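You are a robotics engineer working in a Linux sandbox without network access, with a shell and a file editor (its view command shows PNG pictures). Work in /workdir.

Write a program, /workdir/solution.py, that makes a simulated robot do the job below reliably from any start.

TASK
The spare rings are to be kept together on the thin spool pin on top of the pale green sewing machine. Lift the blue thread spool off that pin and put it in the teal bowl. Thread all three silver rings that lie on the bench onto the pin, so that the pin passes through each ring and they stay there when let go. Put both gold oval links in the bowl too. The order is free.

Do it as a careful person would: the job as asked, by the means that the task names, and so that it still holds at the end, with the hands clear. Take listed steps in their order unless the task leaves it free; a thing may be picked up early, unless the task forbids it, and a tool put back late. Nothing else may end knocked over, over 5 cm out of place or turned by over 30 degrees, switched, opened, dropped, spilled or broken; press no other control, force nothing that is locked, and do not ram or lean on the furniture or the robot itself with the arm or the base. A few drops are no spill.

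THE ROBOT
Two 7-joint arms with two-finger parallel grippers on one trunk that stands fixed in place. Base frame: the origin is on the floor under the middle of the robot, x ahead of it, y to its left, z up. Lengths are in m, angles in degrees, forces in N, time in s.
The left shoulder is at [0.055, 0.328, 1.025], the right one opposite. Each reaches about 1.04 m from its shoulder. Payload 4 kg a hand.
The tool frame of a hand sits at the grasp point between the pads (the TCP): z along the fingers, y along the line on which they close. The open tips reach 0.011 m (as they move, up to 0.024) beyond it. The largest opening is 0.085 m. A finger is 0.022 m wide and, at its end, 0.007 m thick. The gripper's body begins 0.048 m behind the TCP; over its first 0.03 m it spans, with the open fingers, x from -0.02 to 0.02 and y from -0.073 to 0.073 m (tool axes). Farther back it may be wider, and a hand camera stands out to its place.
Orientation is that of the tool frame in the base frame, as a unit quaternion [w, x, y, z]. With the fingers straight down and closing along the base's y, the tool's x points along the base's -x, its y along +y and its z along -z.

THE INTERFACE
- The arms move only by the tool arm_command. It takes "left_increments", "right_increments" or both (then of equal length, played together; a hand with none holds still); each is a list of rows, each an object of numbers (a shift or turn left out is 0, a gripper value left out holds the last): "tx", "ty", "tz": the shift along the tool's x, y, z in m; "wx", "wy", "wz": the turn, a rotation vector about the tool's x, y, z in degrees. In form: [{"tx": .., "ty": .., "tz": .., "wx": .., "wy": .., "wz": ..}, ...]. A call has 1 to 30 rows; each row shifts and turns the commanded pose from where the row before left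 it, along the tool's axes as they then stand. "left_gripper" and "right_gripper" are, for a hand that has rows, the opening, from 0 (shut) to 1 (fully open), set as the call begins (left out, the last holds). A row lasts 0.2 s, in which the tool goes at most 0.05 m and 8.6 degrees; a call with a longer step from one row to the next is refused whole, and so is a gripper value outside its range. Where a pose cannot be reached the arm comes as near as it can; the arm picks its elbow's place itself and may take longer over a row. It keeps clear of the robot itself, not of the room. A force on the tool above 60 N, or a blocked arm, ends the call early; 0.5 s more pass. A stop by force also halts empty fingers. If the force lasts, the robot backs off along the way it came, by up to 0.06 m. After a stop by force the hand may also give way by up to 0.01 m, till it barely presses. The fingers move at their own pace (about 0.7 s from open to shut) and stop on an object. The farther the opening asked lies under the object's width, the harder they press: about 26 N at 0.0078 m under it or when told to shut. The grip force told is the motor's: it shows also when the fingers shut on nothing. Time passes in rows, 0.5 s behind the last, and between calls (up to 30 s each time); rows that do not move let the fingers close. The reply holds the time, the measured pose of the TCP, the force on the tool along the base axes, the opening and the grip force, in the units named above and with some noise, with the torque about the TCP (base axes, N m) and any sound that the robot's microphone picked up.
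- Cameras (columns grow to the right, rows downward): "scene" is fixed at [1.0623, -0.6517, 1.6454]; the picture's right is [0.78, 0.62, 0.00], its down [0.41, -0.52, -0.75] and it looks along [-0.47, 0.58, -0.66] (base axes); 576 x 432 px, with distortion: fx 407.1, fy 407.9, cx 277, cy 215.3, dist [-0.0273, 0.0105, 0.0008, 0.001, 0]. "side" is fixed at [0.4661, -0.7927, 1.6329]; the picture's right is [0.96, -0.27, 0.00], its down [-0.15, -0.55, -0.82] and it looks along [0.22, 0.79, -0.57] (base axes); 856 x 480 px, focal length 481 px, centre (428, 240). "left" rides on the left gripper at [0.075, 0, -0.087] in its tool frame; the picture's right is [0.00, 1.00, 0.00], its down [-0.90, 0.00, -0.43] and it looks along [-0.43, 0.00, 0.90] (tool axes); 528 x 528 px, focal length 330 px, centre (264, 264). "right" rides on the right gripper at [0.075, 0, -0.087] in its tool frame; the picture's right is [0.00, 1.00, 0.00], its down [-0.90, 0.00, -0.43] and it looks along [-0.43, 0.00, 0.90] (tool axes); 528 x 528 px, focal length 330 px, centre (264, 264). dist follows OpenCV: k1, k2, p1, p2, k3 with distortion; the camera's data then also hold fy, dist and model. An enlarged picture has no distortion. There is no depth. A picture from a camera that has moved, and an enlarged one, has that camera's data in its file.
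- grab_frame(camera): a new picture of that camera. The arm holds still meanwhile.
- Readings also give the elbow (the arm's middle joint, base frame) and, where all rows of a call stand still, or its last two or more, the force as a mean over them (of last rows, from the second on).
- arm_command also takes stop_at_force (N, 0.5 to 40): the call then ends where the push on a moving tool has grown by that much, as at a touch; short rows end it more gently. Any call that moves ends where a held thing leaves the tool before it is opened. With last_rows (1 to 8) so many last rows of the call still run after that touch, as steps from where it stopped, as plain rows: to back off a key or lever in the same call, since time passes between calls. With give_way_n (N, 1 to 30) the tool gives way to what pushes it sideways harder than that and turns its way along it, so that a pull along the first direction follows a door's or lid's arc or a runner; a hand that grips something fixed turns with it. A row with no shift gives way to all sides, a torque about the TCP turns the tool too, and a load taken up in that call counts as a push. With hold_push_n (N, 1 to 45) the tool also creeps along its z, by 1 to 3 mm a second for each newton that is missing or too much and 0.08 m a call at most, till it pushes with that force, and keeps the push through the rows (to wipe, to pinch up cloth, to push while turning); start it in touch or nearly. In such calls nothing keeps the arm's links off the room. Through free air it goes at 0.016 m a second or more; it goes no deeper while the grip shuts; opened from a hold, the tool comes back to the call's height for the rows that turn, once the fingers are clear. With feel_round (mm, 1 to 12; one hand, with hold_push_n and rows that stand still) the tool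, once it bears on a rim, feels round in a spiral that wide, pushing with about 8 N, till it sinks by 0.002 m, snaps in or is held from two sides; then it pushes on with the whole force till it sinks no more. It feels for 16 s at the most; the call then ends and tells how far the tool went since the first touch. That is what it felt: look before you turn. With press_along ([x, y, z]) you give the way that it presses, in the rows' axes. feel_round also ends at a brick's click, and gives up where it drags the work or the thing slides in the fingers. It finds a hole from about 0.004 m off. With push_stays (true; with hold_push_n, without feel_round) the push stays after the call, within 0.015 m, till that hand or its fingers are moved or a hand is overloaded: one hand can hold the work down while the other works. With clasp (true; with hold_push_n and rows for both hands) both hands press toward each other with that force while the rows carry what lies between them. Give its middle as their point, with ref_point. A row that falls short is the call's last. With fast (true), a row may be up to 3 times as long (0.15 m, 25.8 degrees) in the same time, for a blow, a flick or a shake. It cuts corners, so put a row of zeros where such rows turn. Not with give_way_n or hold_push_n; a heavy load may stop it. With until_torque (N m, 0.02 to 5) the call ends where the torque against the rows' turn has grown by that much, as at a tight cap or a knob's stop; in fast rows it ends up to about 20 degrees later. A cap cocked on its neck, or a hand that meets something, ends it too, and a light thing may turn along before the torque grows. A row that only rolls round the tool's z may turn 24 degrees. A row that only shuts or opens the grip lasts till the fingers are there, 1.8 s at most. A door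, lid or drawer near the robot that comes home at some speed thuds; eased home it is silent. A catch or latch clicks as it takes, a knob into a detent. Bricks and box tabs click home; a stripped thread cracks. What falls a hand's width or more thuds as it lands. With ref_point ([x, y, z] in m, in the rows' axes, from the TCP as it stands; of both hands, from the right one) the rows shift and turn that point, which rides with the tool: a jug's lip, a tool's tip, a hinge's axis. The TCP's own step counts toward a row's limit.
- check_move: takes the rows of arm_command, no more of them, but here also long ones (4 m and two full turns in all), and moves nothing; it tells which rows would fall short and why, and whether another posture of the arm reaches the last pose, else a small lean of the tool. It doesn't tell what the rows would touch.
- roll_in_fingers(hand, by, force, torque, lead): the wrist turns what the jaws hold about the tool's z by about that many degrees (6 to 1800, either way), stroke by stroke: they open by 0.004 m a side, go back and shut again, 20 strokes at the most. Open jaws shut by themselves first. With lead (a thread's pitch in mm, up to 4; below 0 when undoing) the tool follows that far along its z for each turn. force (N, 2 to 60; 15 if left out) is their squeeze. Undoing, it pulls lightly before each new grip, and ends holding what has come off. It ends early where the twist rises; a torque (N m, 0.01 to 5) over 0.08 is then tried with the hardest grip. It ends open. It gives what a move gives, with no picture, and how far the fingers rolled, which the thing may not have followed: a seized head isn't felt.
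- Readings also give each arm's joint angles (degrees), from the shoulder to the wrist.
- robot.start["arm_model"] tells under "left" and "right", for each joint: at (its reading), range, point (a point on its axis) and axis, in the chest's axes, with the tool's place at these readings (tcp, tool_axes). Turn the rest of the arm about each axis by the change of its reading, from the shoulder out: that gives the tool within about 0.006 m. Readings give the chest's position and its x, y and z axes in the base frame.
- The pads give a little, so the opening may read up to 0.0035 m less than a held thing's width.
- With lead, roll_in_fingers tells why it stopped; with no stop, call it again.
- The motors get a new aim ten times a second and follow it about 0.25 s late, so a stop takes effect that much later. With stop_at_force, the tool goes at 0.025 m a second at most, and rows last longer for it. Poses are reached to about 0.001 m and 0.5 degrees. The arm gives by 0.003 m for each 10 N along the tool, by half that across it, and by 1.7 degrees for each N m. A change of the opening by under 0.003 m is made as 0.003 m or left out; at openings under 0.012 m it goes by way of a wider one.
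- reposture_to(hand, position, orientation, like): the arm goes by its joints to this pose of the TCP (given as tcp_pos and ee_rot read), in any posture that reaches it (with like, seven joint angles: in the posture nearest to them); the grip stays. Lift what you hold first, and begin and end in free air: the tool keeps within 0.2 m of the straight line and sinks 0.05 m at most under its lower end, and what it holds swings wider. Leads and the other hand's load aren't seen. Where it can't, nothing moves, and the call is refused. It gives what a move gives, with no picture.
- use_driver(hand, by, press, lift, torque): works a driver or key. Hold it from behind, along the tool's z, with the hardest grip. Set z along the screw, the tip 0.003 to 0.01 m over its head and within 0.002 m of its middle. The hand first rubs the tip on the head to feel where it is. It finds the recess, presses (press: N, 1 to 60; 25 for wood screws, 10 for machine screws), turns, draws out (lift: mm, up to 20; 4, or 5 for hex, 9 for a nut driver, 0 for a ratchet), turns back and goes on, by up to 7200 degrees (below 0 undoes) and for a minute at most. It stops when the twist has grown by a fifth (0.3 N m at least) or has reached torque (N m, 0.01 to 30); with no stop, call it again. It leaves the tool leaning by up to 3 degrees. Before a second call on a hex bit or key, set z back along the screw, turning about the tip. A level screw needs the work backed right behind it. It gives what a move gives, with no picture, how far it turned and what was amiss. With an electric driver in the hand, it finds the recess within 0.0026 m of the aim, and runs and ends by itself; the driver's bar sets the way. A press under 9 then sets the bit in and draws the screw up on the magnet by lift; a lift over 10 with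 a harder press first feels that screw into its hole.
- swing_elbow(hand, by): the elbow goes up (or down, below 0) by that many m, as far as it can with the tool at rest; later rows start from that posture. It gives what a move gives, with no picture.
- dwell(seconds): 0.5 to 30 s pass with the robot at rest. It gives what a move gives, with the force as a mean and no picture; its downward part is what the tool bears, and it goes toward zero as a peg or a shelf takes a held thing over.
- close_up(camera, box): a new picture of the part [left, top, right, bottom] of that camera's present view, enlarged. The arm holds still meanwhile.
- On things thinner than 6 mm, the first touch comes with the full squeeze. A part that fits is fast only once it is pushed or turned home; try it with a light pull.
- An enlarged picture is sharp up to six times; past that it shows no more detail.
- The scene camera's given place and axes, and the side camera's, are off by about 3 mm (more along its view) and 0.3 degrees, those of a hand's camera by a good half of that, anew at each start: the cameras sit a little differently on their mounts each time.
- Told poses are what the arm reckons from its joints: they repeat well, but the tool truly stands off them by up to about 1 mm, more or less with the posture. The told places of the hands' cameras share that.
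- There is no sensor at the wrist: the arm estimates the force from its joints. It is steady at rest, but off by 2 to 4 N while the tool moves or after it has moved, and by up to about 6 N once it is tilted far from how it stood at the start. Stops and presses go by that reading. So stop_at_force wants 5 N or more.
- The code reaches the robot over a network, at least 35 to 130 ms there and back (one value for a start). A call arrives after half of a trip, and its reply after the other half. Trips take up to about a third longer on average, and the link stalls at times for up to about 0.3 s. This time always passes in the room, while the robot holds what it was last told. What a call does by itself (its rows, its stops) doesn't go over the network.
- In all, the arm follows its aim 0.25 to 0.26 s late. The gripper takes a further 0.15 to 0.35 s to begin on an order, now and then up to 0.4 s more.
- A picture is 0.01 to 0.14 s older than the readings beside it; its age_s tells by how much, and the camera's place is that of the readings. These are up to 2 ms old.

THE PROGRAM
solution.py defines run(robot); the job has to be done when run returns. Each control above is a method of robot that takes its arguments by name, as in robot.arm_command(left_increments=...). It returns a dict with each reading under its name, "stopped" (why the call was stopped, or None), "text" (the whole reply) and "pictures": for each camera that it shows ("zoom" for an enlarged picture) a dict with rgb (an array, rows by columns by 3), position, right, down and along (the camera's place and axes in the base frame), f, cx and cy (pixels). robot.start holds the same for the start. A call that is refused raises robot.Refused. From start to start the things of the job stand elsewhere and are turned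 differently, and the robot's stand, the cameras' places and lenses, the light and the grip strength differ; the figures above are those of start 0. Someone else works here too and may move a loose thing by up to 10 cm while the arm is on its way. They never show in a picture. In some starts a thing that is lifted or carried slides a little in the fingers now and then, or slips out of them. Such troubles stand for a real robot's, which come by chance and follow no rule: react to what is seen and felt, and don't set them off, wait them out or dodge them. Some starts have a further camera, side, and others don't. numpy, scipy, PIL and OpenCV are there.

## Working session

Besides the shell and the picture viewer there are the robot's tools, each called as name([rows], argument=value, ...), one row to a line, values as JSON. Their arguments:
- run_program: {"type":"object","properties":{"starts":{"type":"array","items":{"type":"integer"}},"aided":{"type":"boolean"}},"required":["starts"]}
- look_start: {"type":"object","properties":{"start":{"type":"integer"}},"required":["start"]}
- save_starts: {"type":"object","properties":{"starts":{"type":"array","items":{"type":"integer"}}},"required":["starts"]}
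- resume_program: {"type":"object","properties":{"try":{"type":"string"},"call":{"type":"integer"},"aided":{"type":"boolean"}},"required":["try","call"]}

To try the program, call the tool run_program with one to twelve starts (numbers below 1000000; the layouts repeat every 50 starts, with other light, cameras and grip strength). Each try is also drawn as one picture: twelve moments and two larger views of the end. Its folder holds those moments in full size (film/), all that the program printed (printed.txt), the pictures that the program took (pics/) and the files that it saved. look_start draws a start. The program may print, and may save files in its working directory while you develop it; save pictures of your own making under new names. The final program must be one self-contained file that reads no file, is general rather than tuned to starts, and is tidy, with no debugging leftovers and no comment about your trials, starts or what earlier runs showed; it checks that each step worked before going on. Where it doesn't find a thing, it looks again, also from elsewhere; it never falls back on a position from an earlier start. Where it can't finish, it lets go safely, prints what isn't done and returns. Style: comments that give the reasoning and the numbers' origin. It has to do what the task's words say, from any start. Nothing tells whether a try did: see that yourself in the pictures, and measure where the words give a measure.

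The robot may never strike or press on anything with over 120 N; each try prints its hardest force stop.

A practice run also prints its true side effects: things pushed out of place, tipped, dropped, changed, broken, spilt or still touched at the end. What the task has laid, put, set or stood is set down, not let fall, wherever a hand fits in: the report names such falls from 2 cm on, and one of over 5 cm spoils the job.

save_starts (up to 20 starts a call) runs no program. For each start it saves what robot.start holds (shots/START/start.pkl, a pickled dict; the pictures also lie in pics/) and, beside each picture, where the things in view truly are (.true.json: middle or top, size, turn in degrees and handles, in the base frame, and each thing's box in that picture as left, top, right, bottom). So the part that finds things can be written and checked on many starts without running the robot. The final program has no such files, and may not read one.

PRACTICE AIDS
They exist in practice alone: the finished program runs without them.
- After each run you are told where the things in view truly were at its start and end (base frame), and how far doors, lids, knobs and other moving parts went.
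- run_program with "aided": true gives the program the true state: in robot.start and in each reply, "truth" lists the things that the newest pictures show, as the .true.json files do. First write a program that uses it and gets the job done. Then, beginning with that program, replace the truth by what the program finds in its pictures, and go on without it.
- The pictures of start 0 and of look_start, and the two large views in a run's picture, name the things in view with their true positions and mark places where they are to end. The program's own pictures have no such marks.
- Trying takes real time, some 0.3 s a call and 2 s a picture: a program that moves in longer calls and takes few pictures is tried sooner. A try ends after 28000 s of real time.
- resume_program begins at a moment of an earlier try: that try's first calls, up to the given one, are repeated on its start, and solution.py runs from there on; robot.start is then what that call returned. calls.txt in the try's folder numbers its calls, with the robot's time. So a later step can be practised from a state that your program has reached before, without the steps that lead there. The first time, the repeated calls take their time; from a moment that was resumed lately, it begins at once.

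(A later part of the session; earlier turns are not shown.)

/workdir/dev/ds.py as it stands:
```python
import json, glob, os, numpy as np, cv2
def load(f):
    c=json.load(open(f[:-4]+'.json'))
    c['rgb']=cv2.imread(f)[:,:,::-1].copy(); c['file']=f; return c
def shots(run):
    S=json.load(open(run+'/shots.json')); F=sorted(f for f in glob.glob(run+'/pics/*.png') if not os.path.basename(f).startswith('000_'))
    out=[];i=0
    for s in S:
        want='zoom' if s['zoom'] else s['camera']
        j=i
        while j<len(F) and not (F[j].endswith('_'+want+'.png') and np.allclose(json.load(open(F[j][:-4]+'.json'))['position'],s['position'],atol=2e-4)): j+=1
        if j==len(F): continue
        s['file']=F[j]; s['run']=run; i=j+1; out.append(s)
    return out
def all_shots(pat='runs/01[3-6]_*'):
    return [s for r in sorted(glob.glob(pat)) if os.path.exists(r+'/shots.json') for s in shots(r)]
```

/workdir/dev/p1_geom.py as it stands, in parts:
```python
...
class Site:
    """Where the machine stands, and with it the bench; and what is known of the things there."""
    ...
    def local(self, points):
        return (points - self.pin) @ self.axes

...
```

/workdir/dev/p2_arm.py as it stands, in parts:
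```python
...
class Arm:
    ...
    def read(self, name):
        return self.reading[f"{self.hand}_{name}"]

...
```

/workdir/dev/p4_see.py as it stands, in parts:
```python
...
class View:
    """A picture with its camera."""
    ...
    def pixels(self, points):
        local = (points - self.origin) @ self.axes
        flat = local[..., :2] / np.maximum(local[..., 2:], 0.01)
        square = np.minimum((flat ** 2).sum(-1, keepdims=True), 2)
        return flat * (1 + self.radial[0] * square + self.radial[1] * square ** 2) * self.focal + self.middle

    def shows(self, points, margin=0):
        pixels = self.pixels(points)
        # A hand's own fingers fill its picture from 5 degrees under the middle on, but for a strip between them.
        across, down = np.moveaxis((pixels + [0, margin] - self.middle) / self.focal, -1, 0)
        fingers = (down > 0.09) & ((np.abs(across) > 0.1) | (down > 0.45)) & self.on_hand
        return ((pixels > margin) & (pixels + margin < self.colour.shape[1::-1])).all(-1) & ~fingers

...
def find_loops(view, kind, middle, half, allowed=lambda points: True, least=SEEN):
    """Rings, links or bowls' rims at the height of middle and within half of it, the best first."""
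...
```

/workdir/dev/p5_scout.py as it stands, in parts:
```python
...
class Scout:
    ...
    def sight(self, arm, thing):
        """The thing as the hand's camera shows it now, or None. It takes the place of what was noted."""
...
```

```bash
cd /workdir; cp dev/final_v4.py solution.py; for s in 5 13; do echo "=== $s"; grep -E "INJECT|sight|choose_|!!|set_gap 0.031| feel|search" runs/056_start$s/log.txt | sed -n '/INJECT/,$p' | cut -c1-150 | sed 's/ F \[.*//' | grep -v "sight.*0.803" | head -75; done
```

```text
=== 5
[120.0 #44] INJECT 0 (0.0, -0.075) [([0.002, -0.079, 1.072], 21)]
[120.0 #44] !! put_away Lost injected [ 0.8841 -0.0003  1.11  ]
[120.0 #44] search ('ring', (array([ 0.8841, -0.0003,  1.11  ]), True))
[124.0 #46]  search {'link': 0, 'spool': 1, 'ring': 0}
[124.0 #46]  choose_grasp right [ 0.693  0.113  0.823 34.979 48.   ] open 0.057 cost 0.4 
[138.9 #52]  feel 0.0015 right [ 0.694  0.115  0.821 34.691 48.004] gap 0.0575
[140.9 #53]  set_gap 0.0310 -> 0.0407
[151.4 #56]  feel 0.0006 right [ 0.873 -0.003  1.094 21.656 54.034] gap 0.0407
[154.6 #59]  choose_grasp right [ 0.731 -0.151  0.823 14.972 48.   ] open 0.057 cost 0.4 
[162.3 #64]  feel 0.0010 right [ 0.732 -0.148  0.821 15.236 48.009] gap 0.0584
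[163.5 #65]  set_gap 0.0310 -> 0.0412
[172.6 #68]  feel 0.0003 right [ 0.906 -0.049  1.094 22.228 53.804] gap 0.0412
[175.9 #71] INJECT 1 (0.033, -0.045) [([-0.001, 0.0, 1.073], 1), ([0.032, -0.045, 1.073], 3), ([0.002, -0.079, 1.072], 21)]
[175.9 #71] !! put_away Lost injected [ 0.8841 -0.0003  1.11  ]
[175.9 #71] search ('ring', (array([ 0.8841, -0.0003,  1.11  ]), True))
[179.5 #73]  search {'link': 0, 'spool': 1, 'ring': 1}
[179.5 #73]  choose_grasp right [ 0.901 -0.054  1.092 48.534 56.   ] open 0.057 cost 2.0 
[182.0 #75]  sight ring [ 0.919 -0.046  1.073] up 0.82 err [ 2.6 -0.6  0. ]
[184.2 #77]  sight ring [ 0.912 -0.049  1.073] up 0.87 err [-4.2 -4.1  0. ]
[185.9 #78]  feel 0.0017 right [ 0.905 -0.058  1.09  48.682 56.363] gap 0.0573
[187.9 #79]  set_gap 0.0310 -> 0.0384
[189.5 #80] !! lift Lost the jaws shut to 38 mm and do not have it [ 0.9118 -0.0491  1.073 ]
[196.5 #82] search ('ring', (array([ 0.9118, -0.0491,  1.073 ]), False))
[203.4 #84]  search {'link': 0, 'spool': 1, 'ring': 1}
[203.4 #84]  choose_grasp right [ 0.875 -0.087  1.093 26.747 52.   ] open 0.057 cost 2.4 
[214.1 #87]  sight ring [ 0.886 -0.079  1.073] up 0.87 err [0.2 0.4 1. ]
[216.3 #89]  sight ring [ 0.887 -0.078  1.073] up 0.87 err [0.8 0.9 1. ]
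[219.0 #90]  feel 0.0015 right [ 0.877 -0.083  1.091 26.74  52.429] gap 0.0573
[220.2 #91]  set_gap 0.0310 -> 0.0316
[222.5 #92] !! lift Lost the jaws shut to 32 mm and do not have it [ 0.8868 -0.0781  1.073 ]
[228.5 #94] search ('ring', (array([ 0.8868, -0.0781,  1.073 ]), False))
[234.6 #96]  search {'link': 0, 'spool': 1, 'ring': 1}
[234.6 #96]  choose_grasp right [ 0.882 -0.091  1.092 56.743 56.   ] open 0.057 cost 2.1 
[238.7 #98]  sight ring [ 0.887 -0.081  1.073] up 0.90 err [ 2.1 -0.1 -1. ]
[240.7 #100]  sight ring [ 0.886 -0.079  1.073] up 0.90 err [ 1.3  1.5 -1. ]
[242.9 #101]  feel 0.0017 right [ 0.88  -0.091  1.09  56.494 56.379] gap 0.0573
[244.8 #102]  set_gap 0.0310 -> 0.0312
[246.0 #103] !! lift Lost the jaws shut to 31 mm and do not have it [ 0.8863 -0.0795  1.073 ]
[253.1 #105] search ('ring', (array([ 0.8863, -0.0795,  1.073 ]), False))
[259.5 #107]  search {'link': 0, 'spool': 1, 'ring': 1}
[259.5 #107]  choose_grasp right [ 0.902 -0.05   1.093 28.497 48.   ] open 0.057 cost 5.0 
[259.5 #107]  choose_drag right [ 0.898 -0.048  1.092  8.497 60.   ] open 0.000 cost 0.2 [-0.049 -0.009  0.   ]
[262.6 #109]  sight ring [ 0.91  -0.044  1.073] up 0.84 err [-5.6 -0.7  0. ]
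[268.0 #112]  feel 0.0027 right [ 0.899 -0.046  1.091  8.633 60.431] gap 0.0000
[271.1 #113]  feel 0.0018 right [ 0.851 -0.054  1.092  8.732 60.427] gap 0.0000
[274.5 #116]  sight ring [ 0.871 -0.049  1.073] up 0.97 err [0.4 1.7 0. ]
[279.0 #117]  choose_grasp right [  0.86   -0.047   1.092 -10.909  56.   ] open 0.057 cost 2.4 
[284.2 #119]  sight ring [ 0.871 -0.05   1.073] up 0.99 err [0.3 0.7 0. ]
[286.4 #121]  sight ring [ 0.872 -0.051  1.073] up 0.99 err [0.9 0.4 0. ]
[288.6 #122]  feel 0.0066 right [  0.86   -0.047   1.095 -10.717  56.284] gap 0.0573
[290.3 #123]  set_gap 0.0310 -> 0.0420
[299.1 #126]  feel 0.0007 right [ 0.873 -0.004  1.098 21.666 58.209] gap 0.0420
[308.5 #130]  choose_grasp right [ 0.886 -0.082  1.093 -3.474 52.   ] open 0.057 cost 3.0 
[312.9 #132]  sight ring [ 0.901 -0.082  1.073] up 0.83 err [ 0.2 -0.1  2. ]
[315.9 #134]  sight ring [ 0.901 -0.083  1.073] up 0.83 err [ 0.5 -0.7  2. ]
[318.0 #135]  feel 0.0015 right [ 0.892 -0.082  1.091 -3.539 52.   ] gap 0.0584
[319.4 #136]  set_gap 0.0310 -> 0.0321
[321.0 #137] !! lift Lost the jaws shut to 32 mm and do not have it [ 0.9015 -0.0827  1.073 ]
[327.2 #139] search ('ring', (array([ 0.9015, -0.0827,  1.073 ]), False))
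[332.8 #141]  search {'link': 0, 'spool': 1, 'ring': 2}
[332.8 #141]  choose_grasp right [  0.89   -0.083   1.092 -13.778  56.   ] open 0.057 cost 4.9 
[332.8 #141]  choose_drag left [  0.886  -0.078   1.092 -26.29   60.   ] open 0.000 cost 1.0 [-0.05  0.    0.  ]
[343.4 #144]  sight ring [ 0.9   -0.088  1.073] up 0.75 err [-1.1 -3.5  3. ]
[348.8 #147]  feel 0.0004 left [  0.885  -0.081   1.088 -26.439  60.232] gap 0.0000
[351.9 #148]  feel -0.0019 left [  0.834  -0.08    1.089 -26.36   60.153] gap 0.0000
[355.1 #151]  sight None 
[355.1 #151] !! drag Lost it did not follow the fingers [ 0.8499 -0.0875  1.073 ]
[355.1 #151] search ('ring', (array([ 0.8499, -0.0875,  1.073 ]), False))
[362.6 #155]  search {'link': 0, 'spool': 1, 'ring': 2}
[362.6 #155]  choose_grasp right [ 0.694 -0.168  0.823 14.323 48.   ] open 0.057 cost 0.4 
[378.0 #161]  feel 0.0020 right [ 0.694 -0.167  0.822 14.449 48.166] gap 0.0575
[379.2 #162]  set_gap 0.0310 -> 0.0420
[388.9 #165]  feel 0.0003 right [ 0.889 -0.087  1.094 21.907 54.034] gap 0.0420
[392.0 #168] INJECT 2 (0.015, -0.083) [([0.003, -0.002, 1.073], 1), ([-0.0, 0.0, 1.079], 1), ([0.015, -0.086, 1.07], 164)]
[392.0 #168] !! put_away Lost injected [ 0.8841 -0.0003  1.11  ]
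=== 13
[113.2 #43] INJECT 0 (-0.022, 0.06) [([-0.023, 0.061, 1.072], 1)]
[113.2 #43] !! put_away Lost injected [ 0.9336 -0.0499  1.11  ]
[131.2 #45] search ('ring', (array([ 0.9336, -0.0499,  1.11  ]), True))
[137.7 #47]  search {'link': 0, 'spool': 1, 'ring': 0}
[137.7 #47]  choose_grasp right [ 0.9    0.006  1.092 21.834 56.   ] open 0.057 cost 1.0 
[140.6 #49]  sight ring [0.911 0.01  1.073] up 1.00 err [ 0.5 -0.9  1. ]
[142.3 #51]  sight ring [0.912 0.01  1.073] up 1.00 err [ 1.9 -0.8  1. ]
[144.3 #52]  feel 0.0018 right [ 0.901  0.005  1.09  21.917 55.743] gap 0.0572
[145.7 #53]  set_gap 0.0310 -> 0.0410
[152.6 #56]  feel 0.0004 right [ 0.922 -0.054  1.092 17.671 59.828] gap 0.0410
[156.1 #59]  choose_grasp right [ 0.577 -0.082  0.823 -4.86  52.   ] open 0.057 cost 0.8 
[164.8 #64]  feel 0.0016 right [ 0.578 -0.082  0.821 -4.819 51.743] gap 0.0580
[166.2 #65]  set_gap 0.0310 -> 0.0418
[177.0 #68]  feel 0.0012 right [ 0.954 -0.1    1.094 17.713 58.248] gap 0.0410
[180.2 #71] INJECT 1 (0.033, -0.045) [([0.034, -0.046, 1.073], 4), ([0.0, -0.0, 1.073], 1)]
[180.2 #71] !! put_away Lost injected [ 0.9336 -0.0499  1.11  ]
[180.2 #71] search ('ring', (array([ 0.9336, -0.0499,  1.11  ]), True))
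[183.8 #73]  search {'link': 0, 'spool': 1, 'ring': 1}
[183.8 #73]  choose_grasp right [ 0.912 -0.297  0.823  2.208 52.   ] open 0.057 cost 0.7 
[192.1 #78]  feel 0.0019 right [ 0.914 -0.296  0.821  2.306 52.208] gap 0.0572
[193.4 #79]  set_gap 0.0310 -> 0.0410
[203.9 #82]  feel 0.0006 right [ 0.922 -0.054  1.099 17.763 57.856] gap 0.0410
[207.3 #85]  choose_grasp right [ 0.956 -0.102  1.091 24.434 60.   ] open 0.057 cost 2.1 
[208.6 #87]  sight ring [ 0.968 -0.096  1.073] up 0.78 err [ 0. -0.  0.]
[210.4 #89]  sight ring [ 0.969 -0.096  1.073] up 0.80 err [ 0.8 -0.4  0. ]
[212.4 #90]  feel 0.0063 right [ 0.957 -0.104  1.094 24.122 60.595] gap 0.0580
[213.6 #91]  set_gap 0.0310 -> 0.0421
[219.6 #94]  feel -0.0009 right [ 0.936 -0.138  1.09  17.913 61.771] gap 0.0421
[223.2 #97] INJECT 2 (0.015, -0.083) [([0.016, -0.084, 1.07], 19), ([0.001, -0.001, 1.079], 1), ([0.0, 0.002, 1.073], 1)]
[223.2 #97] !! put_away Lost injected [ 0.9336 -0.0499  1.11  ]
[223.2 #97] search ('ring', (array([ 0.9336, -0.0499,  1.11  ]), True))
[229.7 #101]  search {'link': 0, 'spool': 1, 'ring': 2}
[229.7 #101]  choose_grasp right [ 0.938 -0.138  1.092 12.307 56.   ] open 0.057 cost 2.9 
[233.4 #103]  sight ring [ 0.95  -0.134  1.073] up 0.73 err [-0.5 -0.5  3. ]
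[235.8 #105]  sight ring [ 0.95  -0.134  1.073] up 0.76 err [0.4 0.4 3. ]
[238.0 #106]  feel 0.0020 right [ 0.939 -0.136  1.09  12.582 56.164] gap 0.0572
[239.2 #107]  set_gap 0.0310 -> 0.0320
[240.8 #108] !! lift Lost the jaws shut to 32 mm and do not have it [ 0.9504 -0.1336  1.073 ]
[242.8 #109] search ('ring', (array([ 0.9504, -0.1336,  1.073 ]), False))
[246.8 #111]  search {'link': 0, 'spool': 1, 'ring': 2}
[246.8 #111]  choose_grasp right [ 0.94  -0.141  1.092 32.384 56.   ] open 0.057 cost 4.3 
[249.3 #113]  sight ring [ 0.951 -0.136  1.073] up 0.87 err [ 0.7 -1.4  3. ]
[251.3 #115]  sight ring [ 0.951 -0.135  1.073] up 0.87 err [1.3 0.3 3. ]
[253.3 #116]  feel 0.0016 right [ 0.942 -0.141  1.09  32.376 56.165] gap 0.0576
[254.7 #117]  set_gap 0.0310 -> 0.0320
[256.5 #118] !! lift Lost the jaws shut to 32 mm and do not have it [ 0.9513 -0.1347  1.073 ]
[258.5 #119] search ('ring', (array([ 0.9513, -0.1347,  1.073 ]), False))
[262.5 #121]  search {'link': 0, 'spool': 1, 'ring': 2}
[262.5 #121]  choose_grasp right [ 0.939 -0.135  1.092 -7.74  56.   ] open 0.057 cost 4.5 
[266.7 #123]  sight ring [ 0.949 -0.138  1.073] up 0.79 err [-2.6 -0.5  3. ]
[268.7 #125]  sight ring [ 0.952 -0.139  1.073] up 0.79 err [-0.2 -1.9  3. ]
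[270.9 #126]  feel 0.0018 right [ 0.941 -0.136  1.09  -7.993 56.187] gap 0.0576
[272.1 #127]  set_gap 0.0310 -> 0.0310
[273.7 #128] !! lift Lost the jaws shut to 31 mm and do not have it [ 0.9518 -0.1389  1.073 ]
[275.7 #129] search ('ring', (array([ 0.9518, -0.1389,  1.073 ]), False))
[279.3 #131]  search {'link': 0, 'spool': 1, 'ring': 2}
[279.3 #131]  choose_grasp right [  0.939  -0.137   1.091 -18.058  60.   ] open 0.057 cost 6.1 
[279.3 #131]  choose_drag right [  0.936  -0.136   1.092 -18.058  60.   ] open 0.000 cost 2.9 [-0.05  0.    0.  ]
[282.2 #133]  sight ring [ 0.952 -0.143  1.073] up 0.78 err [-1.5 -1.1  4. ]
[287.8 #136]  feel -0.0000 right [  0.936  -0.138   1.088 -18.082  60.256] gap 0.0000
[291.7 #137]  feel -0.0001 right [  0.885  -0.138   1.09  -18.046  59.775] gap 0.0000
[295.1 #140]  sight None 
[295.1 #140] !! drag Lost it did not follow the fingers [ 0.9015 -0.1431  1.073 ]
[300.4 #141] search ('ring', (array([ 0.9015, -0.1431,  1.073 ]), False))
[332.2 #157]  search {'link': 0, 'spool': 1, 'ring': 2}
[332.2 #157]  choose_grasp right [ 0.766 -0.328  0.823  0.179 52.   ] open 0.057 cost 0.7 
[340.1 #162]  feel 0.0092 right [ 0.767 -0.328  0.828  0.053 52.72 ] gap 0.0576
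[341.3 #163]  set_gap 0.0310 -> 0.0313
[343.4 #164] !! lift Lost the jaws shut to 31 mm and do not have it [ 0.7777 -0.3279  0.803 ]
[345.3 #165] search ('ring', (array([ 0.7777, -0.3279,  0.803 ]), False))
[353.4 #169]  search {'link': 0, 'spool': 1, 'ring': 2}
[353.4 #169]  choose_grasp right [ 0.78  -0.333  0.823 50.369 52.   ] open 0.057 cost 1.0 
[362.3 #174]  feel 0.0072 right [ 0.778 -0.335  0.826 50.063 52.368] gap 0.0587
[364.5 #175]  set_gap 0.0310 -> 0.0320
[367.1 #176] !! lift Lost the jaws shut to 32 mm and do not have it [ 0.7829 -0.3243  0.803 ]
```

```bash
cd /workdir; echo "=== 8"; grep -E "spool|choose_" runs/056_start8/log.txt | cut -c1-210 | sed -n 5,22p; echo "=== 28"; grep -E "INJECT|sight|choose_|!!|set_gap 0.031|put_away ring" runs/056_start28/log.txt | sed -n '/INJECT 2/,$p' | cut -c1-150 | sed 's/ F \[.*//' | head -90
```

```text
=== 8
[ 62.8 #20]  take_in ring [ 0.796 -0.283  0.803] up 0.85 | ring [ 0.553 -0.172  0.803] up 0.87 | link [0.658 0.075 0.802] yaw 69 0.83 | ring [ 0.666 -0.14   0.803] up 0.86 | link [0.746 0.28  0.802] yaw 79 0.77
[ 62.8 #20]  sight spool [ 0.885 -0.051  1.093] up 1.00 err [ 0.5 -0.9  0.5]
[ 76.5 #25] search ('spool', (array([ 0.7168, -0.0521,  1.0552]), False))
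[ 81.5 #27]  take_in link [0.746 0.28  0.802] yaw 79 0.77 | ring [ 0.553 -0.173  0.803] up 0.87 | ring [ 0.665 -0.141  0.803] up 0.86 | ring [ 0.793 -0.283  0.803] up 0.86 | link [0.657 0.073 0.802] yaw 68 0.83
[ 81.5 #27]  search {'link': 0, 'spool': 0, 'ring': 0}
[ 81.5 #27] put_away spool [0.642 0.153 0.816] yaw 50 0.80
[ 81.5 #27]  choose_grasp None
[ 81.5 #27] put_away spool [0.642 0.153 0.816] yaw 50 0.80
[ 81.5 #27]  choose_grasp None
[ 81.5 #27]  choose_grasp right [  0.545  -0.169   0.823 -22.285  48.   ] open 0.057 cost 0.4 
[ 87.6 #29]  take_in link [0.746 0.28  0.802] yaw 79 0.77 | link [0.657 0.073 0.802] yaw 68 0.83 | spool [0.642 0.153 0.816] yaw 50 0.80 | ring [ 0.794 -0.282  0.803] up 0.86 | ring [ 0.667 -0.139  0.803] up 0.
[ 89.6 #31]  take_in link [0.746 0.28  0.802] yaw 79 0.77 | link [0.657 0.073 0.802] yaw 68 0.83 | spool [0.642 0.153 0.816] yaw 50 0.80 | ring [ 0.794 -0.282  0.803] up 0.86 | ring [ 0.668 -0.138  0.803] up 0.
[127.5 #41]  take_in link [0.746 0.28  0.802] yaw 79 0.77 | link [0.657 0.073 0.802] yaw 68 0.83 | spool [0.642 0.153 0.816] yaw 50 0.80 | ring [ 0.668 -0.138  0.803] up 0.87 | ring [ 0.792 -0.282  0.803] up 0.
[131.1 #43]  take_in link [0.746 0.28  0.802] yaw 79 0.77 | spool [0.642 0.153 0.816] yaw 50 0.80 | ring [ 0.792 -0.281  0.803] up 0.86 | ring [ 0.665 -0.14   0.803] up 0.87 | link [0.656 0.072 0.802] yaw 69 0.
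[135.7 #45]  take_in link [0.746 0.28  0.802] yaw 79 0.77 | spool [0.642 0.153 0.816] yaw 50 0.80 | ring [ 0.665 -0.14   0.803] up 0.87 | link [0.656 0.072 0.802] yaw 69 0.83 | ring [ 0.794 -0.283  0.803] up 0.
[139.6 #47]  take_in link [0.746 0.28  0.802] yaw 79 0.77 | spool [0.642 0.153 0.816] yaw 50 0.80 | ring [ 0.665 -0.14   0.803] up 0.87 | link [0.656 0.072 0.802] yaw 69 0.83 | ring [ 0.794 -0.283  0.803] up 0.
[148.7 #50]  take_in link [0.746 0.28  0.802] yaw 79 0.77 | spool [0.642 0.153 0.816] yaw 50 0.80 | link [0.656 0.072 0.802] yaw 69 0.83 | ring [ 0.791 -0.28   0.803] up 0.86 | ring [ 0.664 -0.139  0.803] up 0.
[151.8 #52]  take_in spool [0.642 0.153 0.816] yaw 50 0.80 | ring [ 0.791 -0.28   0.803] up 0.86 | ring [ 0.664 -0.139  0.803] up 0.87 | link [0.744 0.281 0.802] yaw 80 0.82 | link [0.656 0.076 0.802] yaw 69 0.
=== 28
[234.0 #106] INJECT 2 (0.015, -0.083) [([-0.001, 0.003, 1.073], 1), ([0.003, 0.004, 1.079], 1), ([0.016, -0.085, 1.071], 17)]
[234.0 #106] !! put_away Lost injected [0.6596 0.6616 1.11  ]
[237.4 #108] put_away ring [0.727 0.61  1.073] up 0.72
[237.4 #108]  choose_grasp left [  0.721   0.613   1.094 -27.243  44.   ] open 0.057 cost 0.7 
[242.1 #110]  sight ring [0.729 0.612 1.073] up 0.72 err [-0.1  1.9  2. ]
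[244.6 #112]  sight ring [0.728 0.611 1.073] up 0.75 err [-0.6  1.3  2. ]
[248.3 #114]  set_gap 0.0310 -> 0.0316
[250.1 #115] !! lift Lost the jaws shut to 32 mm and do not have it [0.7284 0.6113 1.073 ]
[258.8 #119] put_away ring [0.728 0.605 1.073] up 0.81
[258.8 #119]  choose_grasp left [ 0.721  0.603  1.094 22.395 44.   ] open 0.057 cost 2.2 
[261.8 #121]  sight ring [0.726 0.606 1.073] up 0.81 err [-1.8  1.   3. ]
[264.0 #123]  sight ring [0.727 0.607 1.073] up 0.82 err [-1.3  2.3  3. ]
[267.6 #125]  set_gap 0.0310 -> 0.0312
[268.7 #126] !! lift Lost the jaws shut to 31 mm and do not have it [0.7267 0.6073 1.073 ]
[284.6 #135] put_away ring [0.725 0.597 1.073] up 0.78
[284.6 #135]  choose_grasp left [ 0.718  0.597  1.094  1.858 44.   ] open 0.057 cost 3.6 
[287.2 #137]  sight None 
[287.2 #137] !! correct Lost it is not where it was seen [0.725  0.5968 1.073 ]
[327.7 #156] !! move Stuck the left arm did not get there (None) 
[330.1 #158] put_away ring [0.955 0.43  0.803] up 0.57
[330.1 #158]  choose_grasp left [ 0.949  0.43   0.824  6.389 44.   ] open 0.057 cost 0.0 
[337.4 #160]  sight None 
[337.4 #160] !! correct Lost it is not where it was seen [0.9554 0.4303 0.803 ]
[341.1 #161] !! move Stuck the left arm did not get there (None) 
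[395.5 #183] put_away ring [0.844 0.209 0.803] up 0.50
[395.5 #183]  choose_grasp left [ 0.839  0.207  0.824 21.182 40.   ] open 0.057 cost 0.2 
[398.1 #185]  sight ring [0.844 0.208 0.803] up 0.52 err [ 109.3 -390.4 -266. ]
[400.0 #187]  sight ring [0.847 0.224 0.803] up 0.52 err [ 112.3 -374.1 -266. ]
[400.0 #187] !! correct Setback it lies otherwise than was thought 
[462.1 #216] put_away ring [0.845 0.209 0.803] up 0.52
[462.1 #216]  choose_grasp left [ 0.84   0.207  0.824 21.215 40.   ] open 0.057 cost 0.2 
[465.9 #218]  sight ring [0.844 0.209 0.803] up 0.52 err [ 108.7 -388.9 -266. ]
[468.6 #220]  sight ring [0.842 0.21  0.803] up 0.52 err [ 107.2 -387.7 -266. ]
[471.8 #222]  set_gap 0.0310 -> 0.0320
[473.9 #223] !! lift Lost the jaws shut to 32 mm and do not have it [0.8422 0.2103 0.803 ]
[526.5 #246] put_away ring [0.849 0.209 0.803] up 0.51
[526.5 #246]  choose_grasp left [ 0.844  0.209  0.824 -8.748 40.   ] open 0.057 cost 1.3 
[529.5 #248]  sight ring [0.874 0.233 0.803] up 0.92 err [ 139.5 -365.  -266. ]
[529.5 #248] !! correct Setback it lies otherwise than was thought 
[529.5 #248] put_away ring [0.874 0.233 0.803] up 0.92
[529.5 #248]  choose_grasp left [  0.868   0.238   0.823 -36.8    48.   ] open 0.057 cost 0.6 
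[531.6 #250]  sight ring [0.875 0.231 0.803] up 0.92 err [ 139.7 -366.5 -266. ]
[531.6 #250] !! correct Setback something is in the hand's way 
[535.9 #251] put_away ring [0.875 0.231 0.803] up 0.92
[535.9 #251]  choose_grasp None
[535.9 #251]  choose_drag left [ 0.865  0.233  0.825 -6.904 44.   ] open 0.000 cost 0.0 [0.05 0.   0.  ]
[541.1 #253]  sight ring [0.875 0.233 0.803] up 0.92 err [ 139.8 -365.2 -266. ]
[553.3 #260]  sight ring [0.923 0.231 0.803] up 0.92 err [ 187.7 -366.6 -266. ]
[553.3 #260] put_away ring [0.923 0.231 0.803] up 0.92
[553.3 #260]  choose_grasp left [ 0.916  0.229  0.824 23.471 44.   ] open 0.057 cost 0.6 
[555.5 #262]  sight ring [0.923 0.232 0.803] up 0.92 err [ 187.9 -366.2 -266. ]
[557.5 #264]  sight ring [0.922 0.231 0.803] up 0.92 err [ 187.2 -366.7 -266. ]
[560.4 #266]  set_gap 0.0310 -> 0.0320
[562.5 #267] !! lift Lost the jaws shut to 32 mm and do not have it [0.9222 0.2313 0.803 ]
[595.4 #288] put_away ring [0.847 0.208 0.803] up 0.56
[595.4 #288]  choose_grasp left [ 0.844  0.208  0.825 -8.834 36.   ] open 0.057 cost 1.5 
[599.7 #290]  sight None 
[599.7 #290] !! correct Lost it is not where it was seen [0.8474 0.2077 0.803 ]
[637.7 #310] put_away ring [0.903 0.206 0.803] up 0.53
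[637.7 #310]  choose_grasp left [  0.897   0.211   0.824 -38.346  44.   ] open 0.057 cost 1.7 
[642.5 #312]  sight ring [0.901 0.209 0.803] up 0.53 err [ 165.9 -389.  -266. ]
[645.2 #314]  sight ring [0.903 0.205 0.803] up 0.53 err [ 168.4 -393.3 -266. ]
[648.6 #316]  set_gap 0.0310 -> 0.0316
[650.8 #317] !! lift Lost the jaws shut to 32 mm and do not have it [0.9034 0.2047 0.803 ]
[692.2 #339] put_away ring [0.906 0.202 0.803] up 0.53
[692.2 #339]  choose_grasp None
[692.2 #339]  choose_drag left [ 0.896  0.201  0.825 11.416 44.   ] open 0.000 cost 0.1 [0.025 0.043 0.   ]
[696.2 #341]  sight ring [0.932 0.226 0.803] up 0.90 err [ 197.2 -371.5 -266. ]
[696.2 #341] !! correct Setback it lies otherwise than was thought 
```

```bash
cd /workdir; cat > dev/t_edge2.py <<'E'
import sys,glob,json
import numpy as np; np.set_printoptions(suppress=True,linewidth=170,precision=3)
sys.path.insert(0,'/workdir/dev')
from ds import *
for p in ('p1_geom','p4_see'): exec(open(f'/workdir/dev/{p}.py').read())
A=all_shots('runs/056_*'); pins={s['run']:t for s in A for t in s['truth'] if t['name']=='spool pin'}
crops=[];rows=[]
for s in A:
    site=Site(pins[s['run']]['top'],pins[s['run']]['yaw']+90)
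    T=[t for t in s['truth'] if t['name']=='harness ring' and t['centre'][2]>1.06 and site.local(np.array(t['centre']))[1]<-0.07]
    if not T: continue
    c=np.array(T[0]['centre']); v=View(load(s['file']),True); sight=v.origin-c
    if not v.shows(c,30) or sight[2]<0.5*np.linalg.norm(sight): continue
    F=find_loops(v,'ring',np.append(c[:2],1.073),0.012,least=0.15)
    sc=F[0].score if F else 0
    rows.append((s['run'][9:],s['tag'],site.local(c).round(3).tolist(),T[0]['tilt'],round(float(np.linalg.norm(sight)),2),round(float(sc),2),(site.local(F[0].centre)-site.local(c)).round(3)[:2].tolist() if F else None))
    if sc<0.42 and len(crops)<15:
        p=v.pixels(c).astype(int); im=cv2.imread(s['file'])
        crops.append(cv2.warpAffine(im,np.float32([[2.5,0,-2.5*p[0]+140],[0,2.5,-2.5*p[1]+140]]),(280,280),flags=cv2.INTER_CUBIC))
import collections
D=collections.defaultdict(list)
for r in rows: D[(r[0],tuple(r[2]),r[3])].append('%.2f(%.2f)'%(r[5],r[4]))
for k,v in D.items(): print(k,' '.join(v[:12]))
while len(crops)%5: crops.append(crops[0]*0)
cv2.imwrite('/tmp/edge.png',np.vstack([np.hstack(crops[i:i+5]) for i in range(0,len(crops),5)]))
E
python3 dev/t_edge2.py
```

```text
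('start11', (0.004, -0.081, 1.072), 17) 0.56(0.22) 0.39(0.36) 0.42(0.31) 0.45(0.25) 0.37(0.36) 0.51(0.25) 0.51(0.17) 0.56(0.23) 0.58(0.15)
('start11', (0.007, -0.086, 1.071), 14) 0.44(0.35) 0.46(0.23)
('start11', (-0.021, -0.082, 1.071), 23) 0.57(0.22) 0.53(0.27) 0.57(0.23) 0.62(0.15)
('start11', (-0.02, -0.083, 1.071), 19) 0.43(0.33) 0.49(0.23) 0.54(0.15) 0.46(0.33) 0.60(0.23) 0.60(0.15)
('start11', (-0.007, -0.092, 1.07), 10) 0.50(0.34) 0.55(0.23)
('start13', (0.015, -0.084, 1.07), 19) 0.49(0.22) 0.40(0.29) 0.41(0.35) 0.46(0.23) 0.48(0.15)
('start13', (0.015, -0.085, 1.07), 18) 0.59(0.33) 0.53(0.23) 0.52(0.15)
('start13', (0.017, -0.087, 1.07), 18) 0.49(0.33) 0.46(0.23) 0.42(0.16)
('start13', (0.018, -0.092, 1.069), 17) 0.51(0.29) 0.47(0.23)
('start22', (-0.003, -0.075, 1.073), 0) 0.72(0.22) 0.67(0.27) 0.61(0.23)
('start22', (0.016, -0.085, 1.07), 18) 0.50(0.22) 0.44(0.29) 0.47(0.23) 0.48(0.15)
('start22', (0.008, -0.089, 1.07), 13) 0.59(0.27) 0.50(0.23) 0.58(0.15)
('start22', (0.009, -0.091, 1.07), 12) 0.53(0.27) 0.58(0.25) 0.53(0.26) 0.46(0.27) 0.45(0.27) 0.46(0.27)
('start28', (-0.005, -0.073, 1.073), 0) 0.72(0.22) 0.72(0.27) 0.75(0.23) 0.75(0.15)
('start28', (0.012, -0.084, 1.071), 17) 0.48(0.22) 0.46(0.29) 0.45(0.23) 0.48(0.15)
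('start28', (0.008, -0.087, 1.07), 14) 0.55(0.27) 0.45(0.23) 0.56(0.15)
('start28', (0.008, -0.097, 1.069), 10) 0.46(0.27) 0.40(0.24) 0.49(0.27) 0.39(0.27) 0.41(0.27) 0.28(0.38) 0.35(0.27)
('start5', (0.001, -0.079, 1.072), 21) 0.51(0.22) 0.42(0.30) 0.00(0.21) 0.48(0.28) 0.65(0.21) 0.45(0.34) 0.60(0.23) 0.60(0.15)
('start5', (0.0, -0.081, 1.074), 39) 0.58(0.26) 0.66(0.23) 0.64(0.15)
('start5', (0.007, -0.082, 1.074), 46) 0.59(0.27)
('start5', (0.007, -0.082, 1.074), 45) 0.41(0.24) 0.43(0.24)
('start5', (0.016, -0.082, 1.071), 21) 0.45(0.23) 0.50(0.15)
('start5', (0.016, -0.084, 1.07), 19) 0.49(0.27) 0.43(0.23)
('start5', (0.014, -0.086, 1.07), 164) 0.49(0.23) 0.35(0.37) 0.33(0.37) 0.37(0.38) 0.40(0.35) 0.41(0.35)
('start8', (-0.001, -0.083, 1.071), 15) 0.58(0.22) 0.51(0.27) 0.58(0.28) 0.46(0.37) 0.61(0.23) 0.66(0.15)
('start8', (0.0, -0.085, 1.071), 14) 0.62(0.27) 0.67(0.23) 0.69(0.15)
('start8', (0.005, -0.088, 1.071), 12) 0.62(0.27) 0.46(0.23) 0.53(0.15)
('start8', (0.004, -0.097, 1.07), 8) 0.51(0.26) 0.46(0.37) 0.41(0.37) 0.44(0.35) 0.45(0.37) 0.50(0.35)
```

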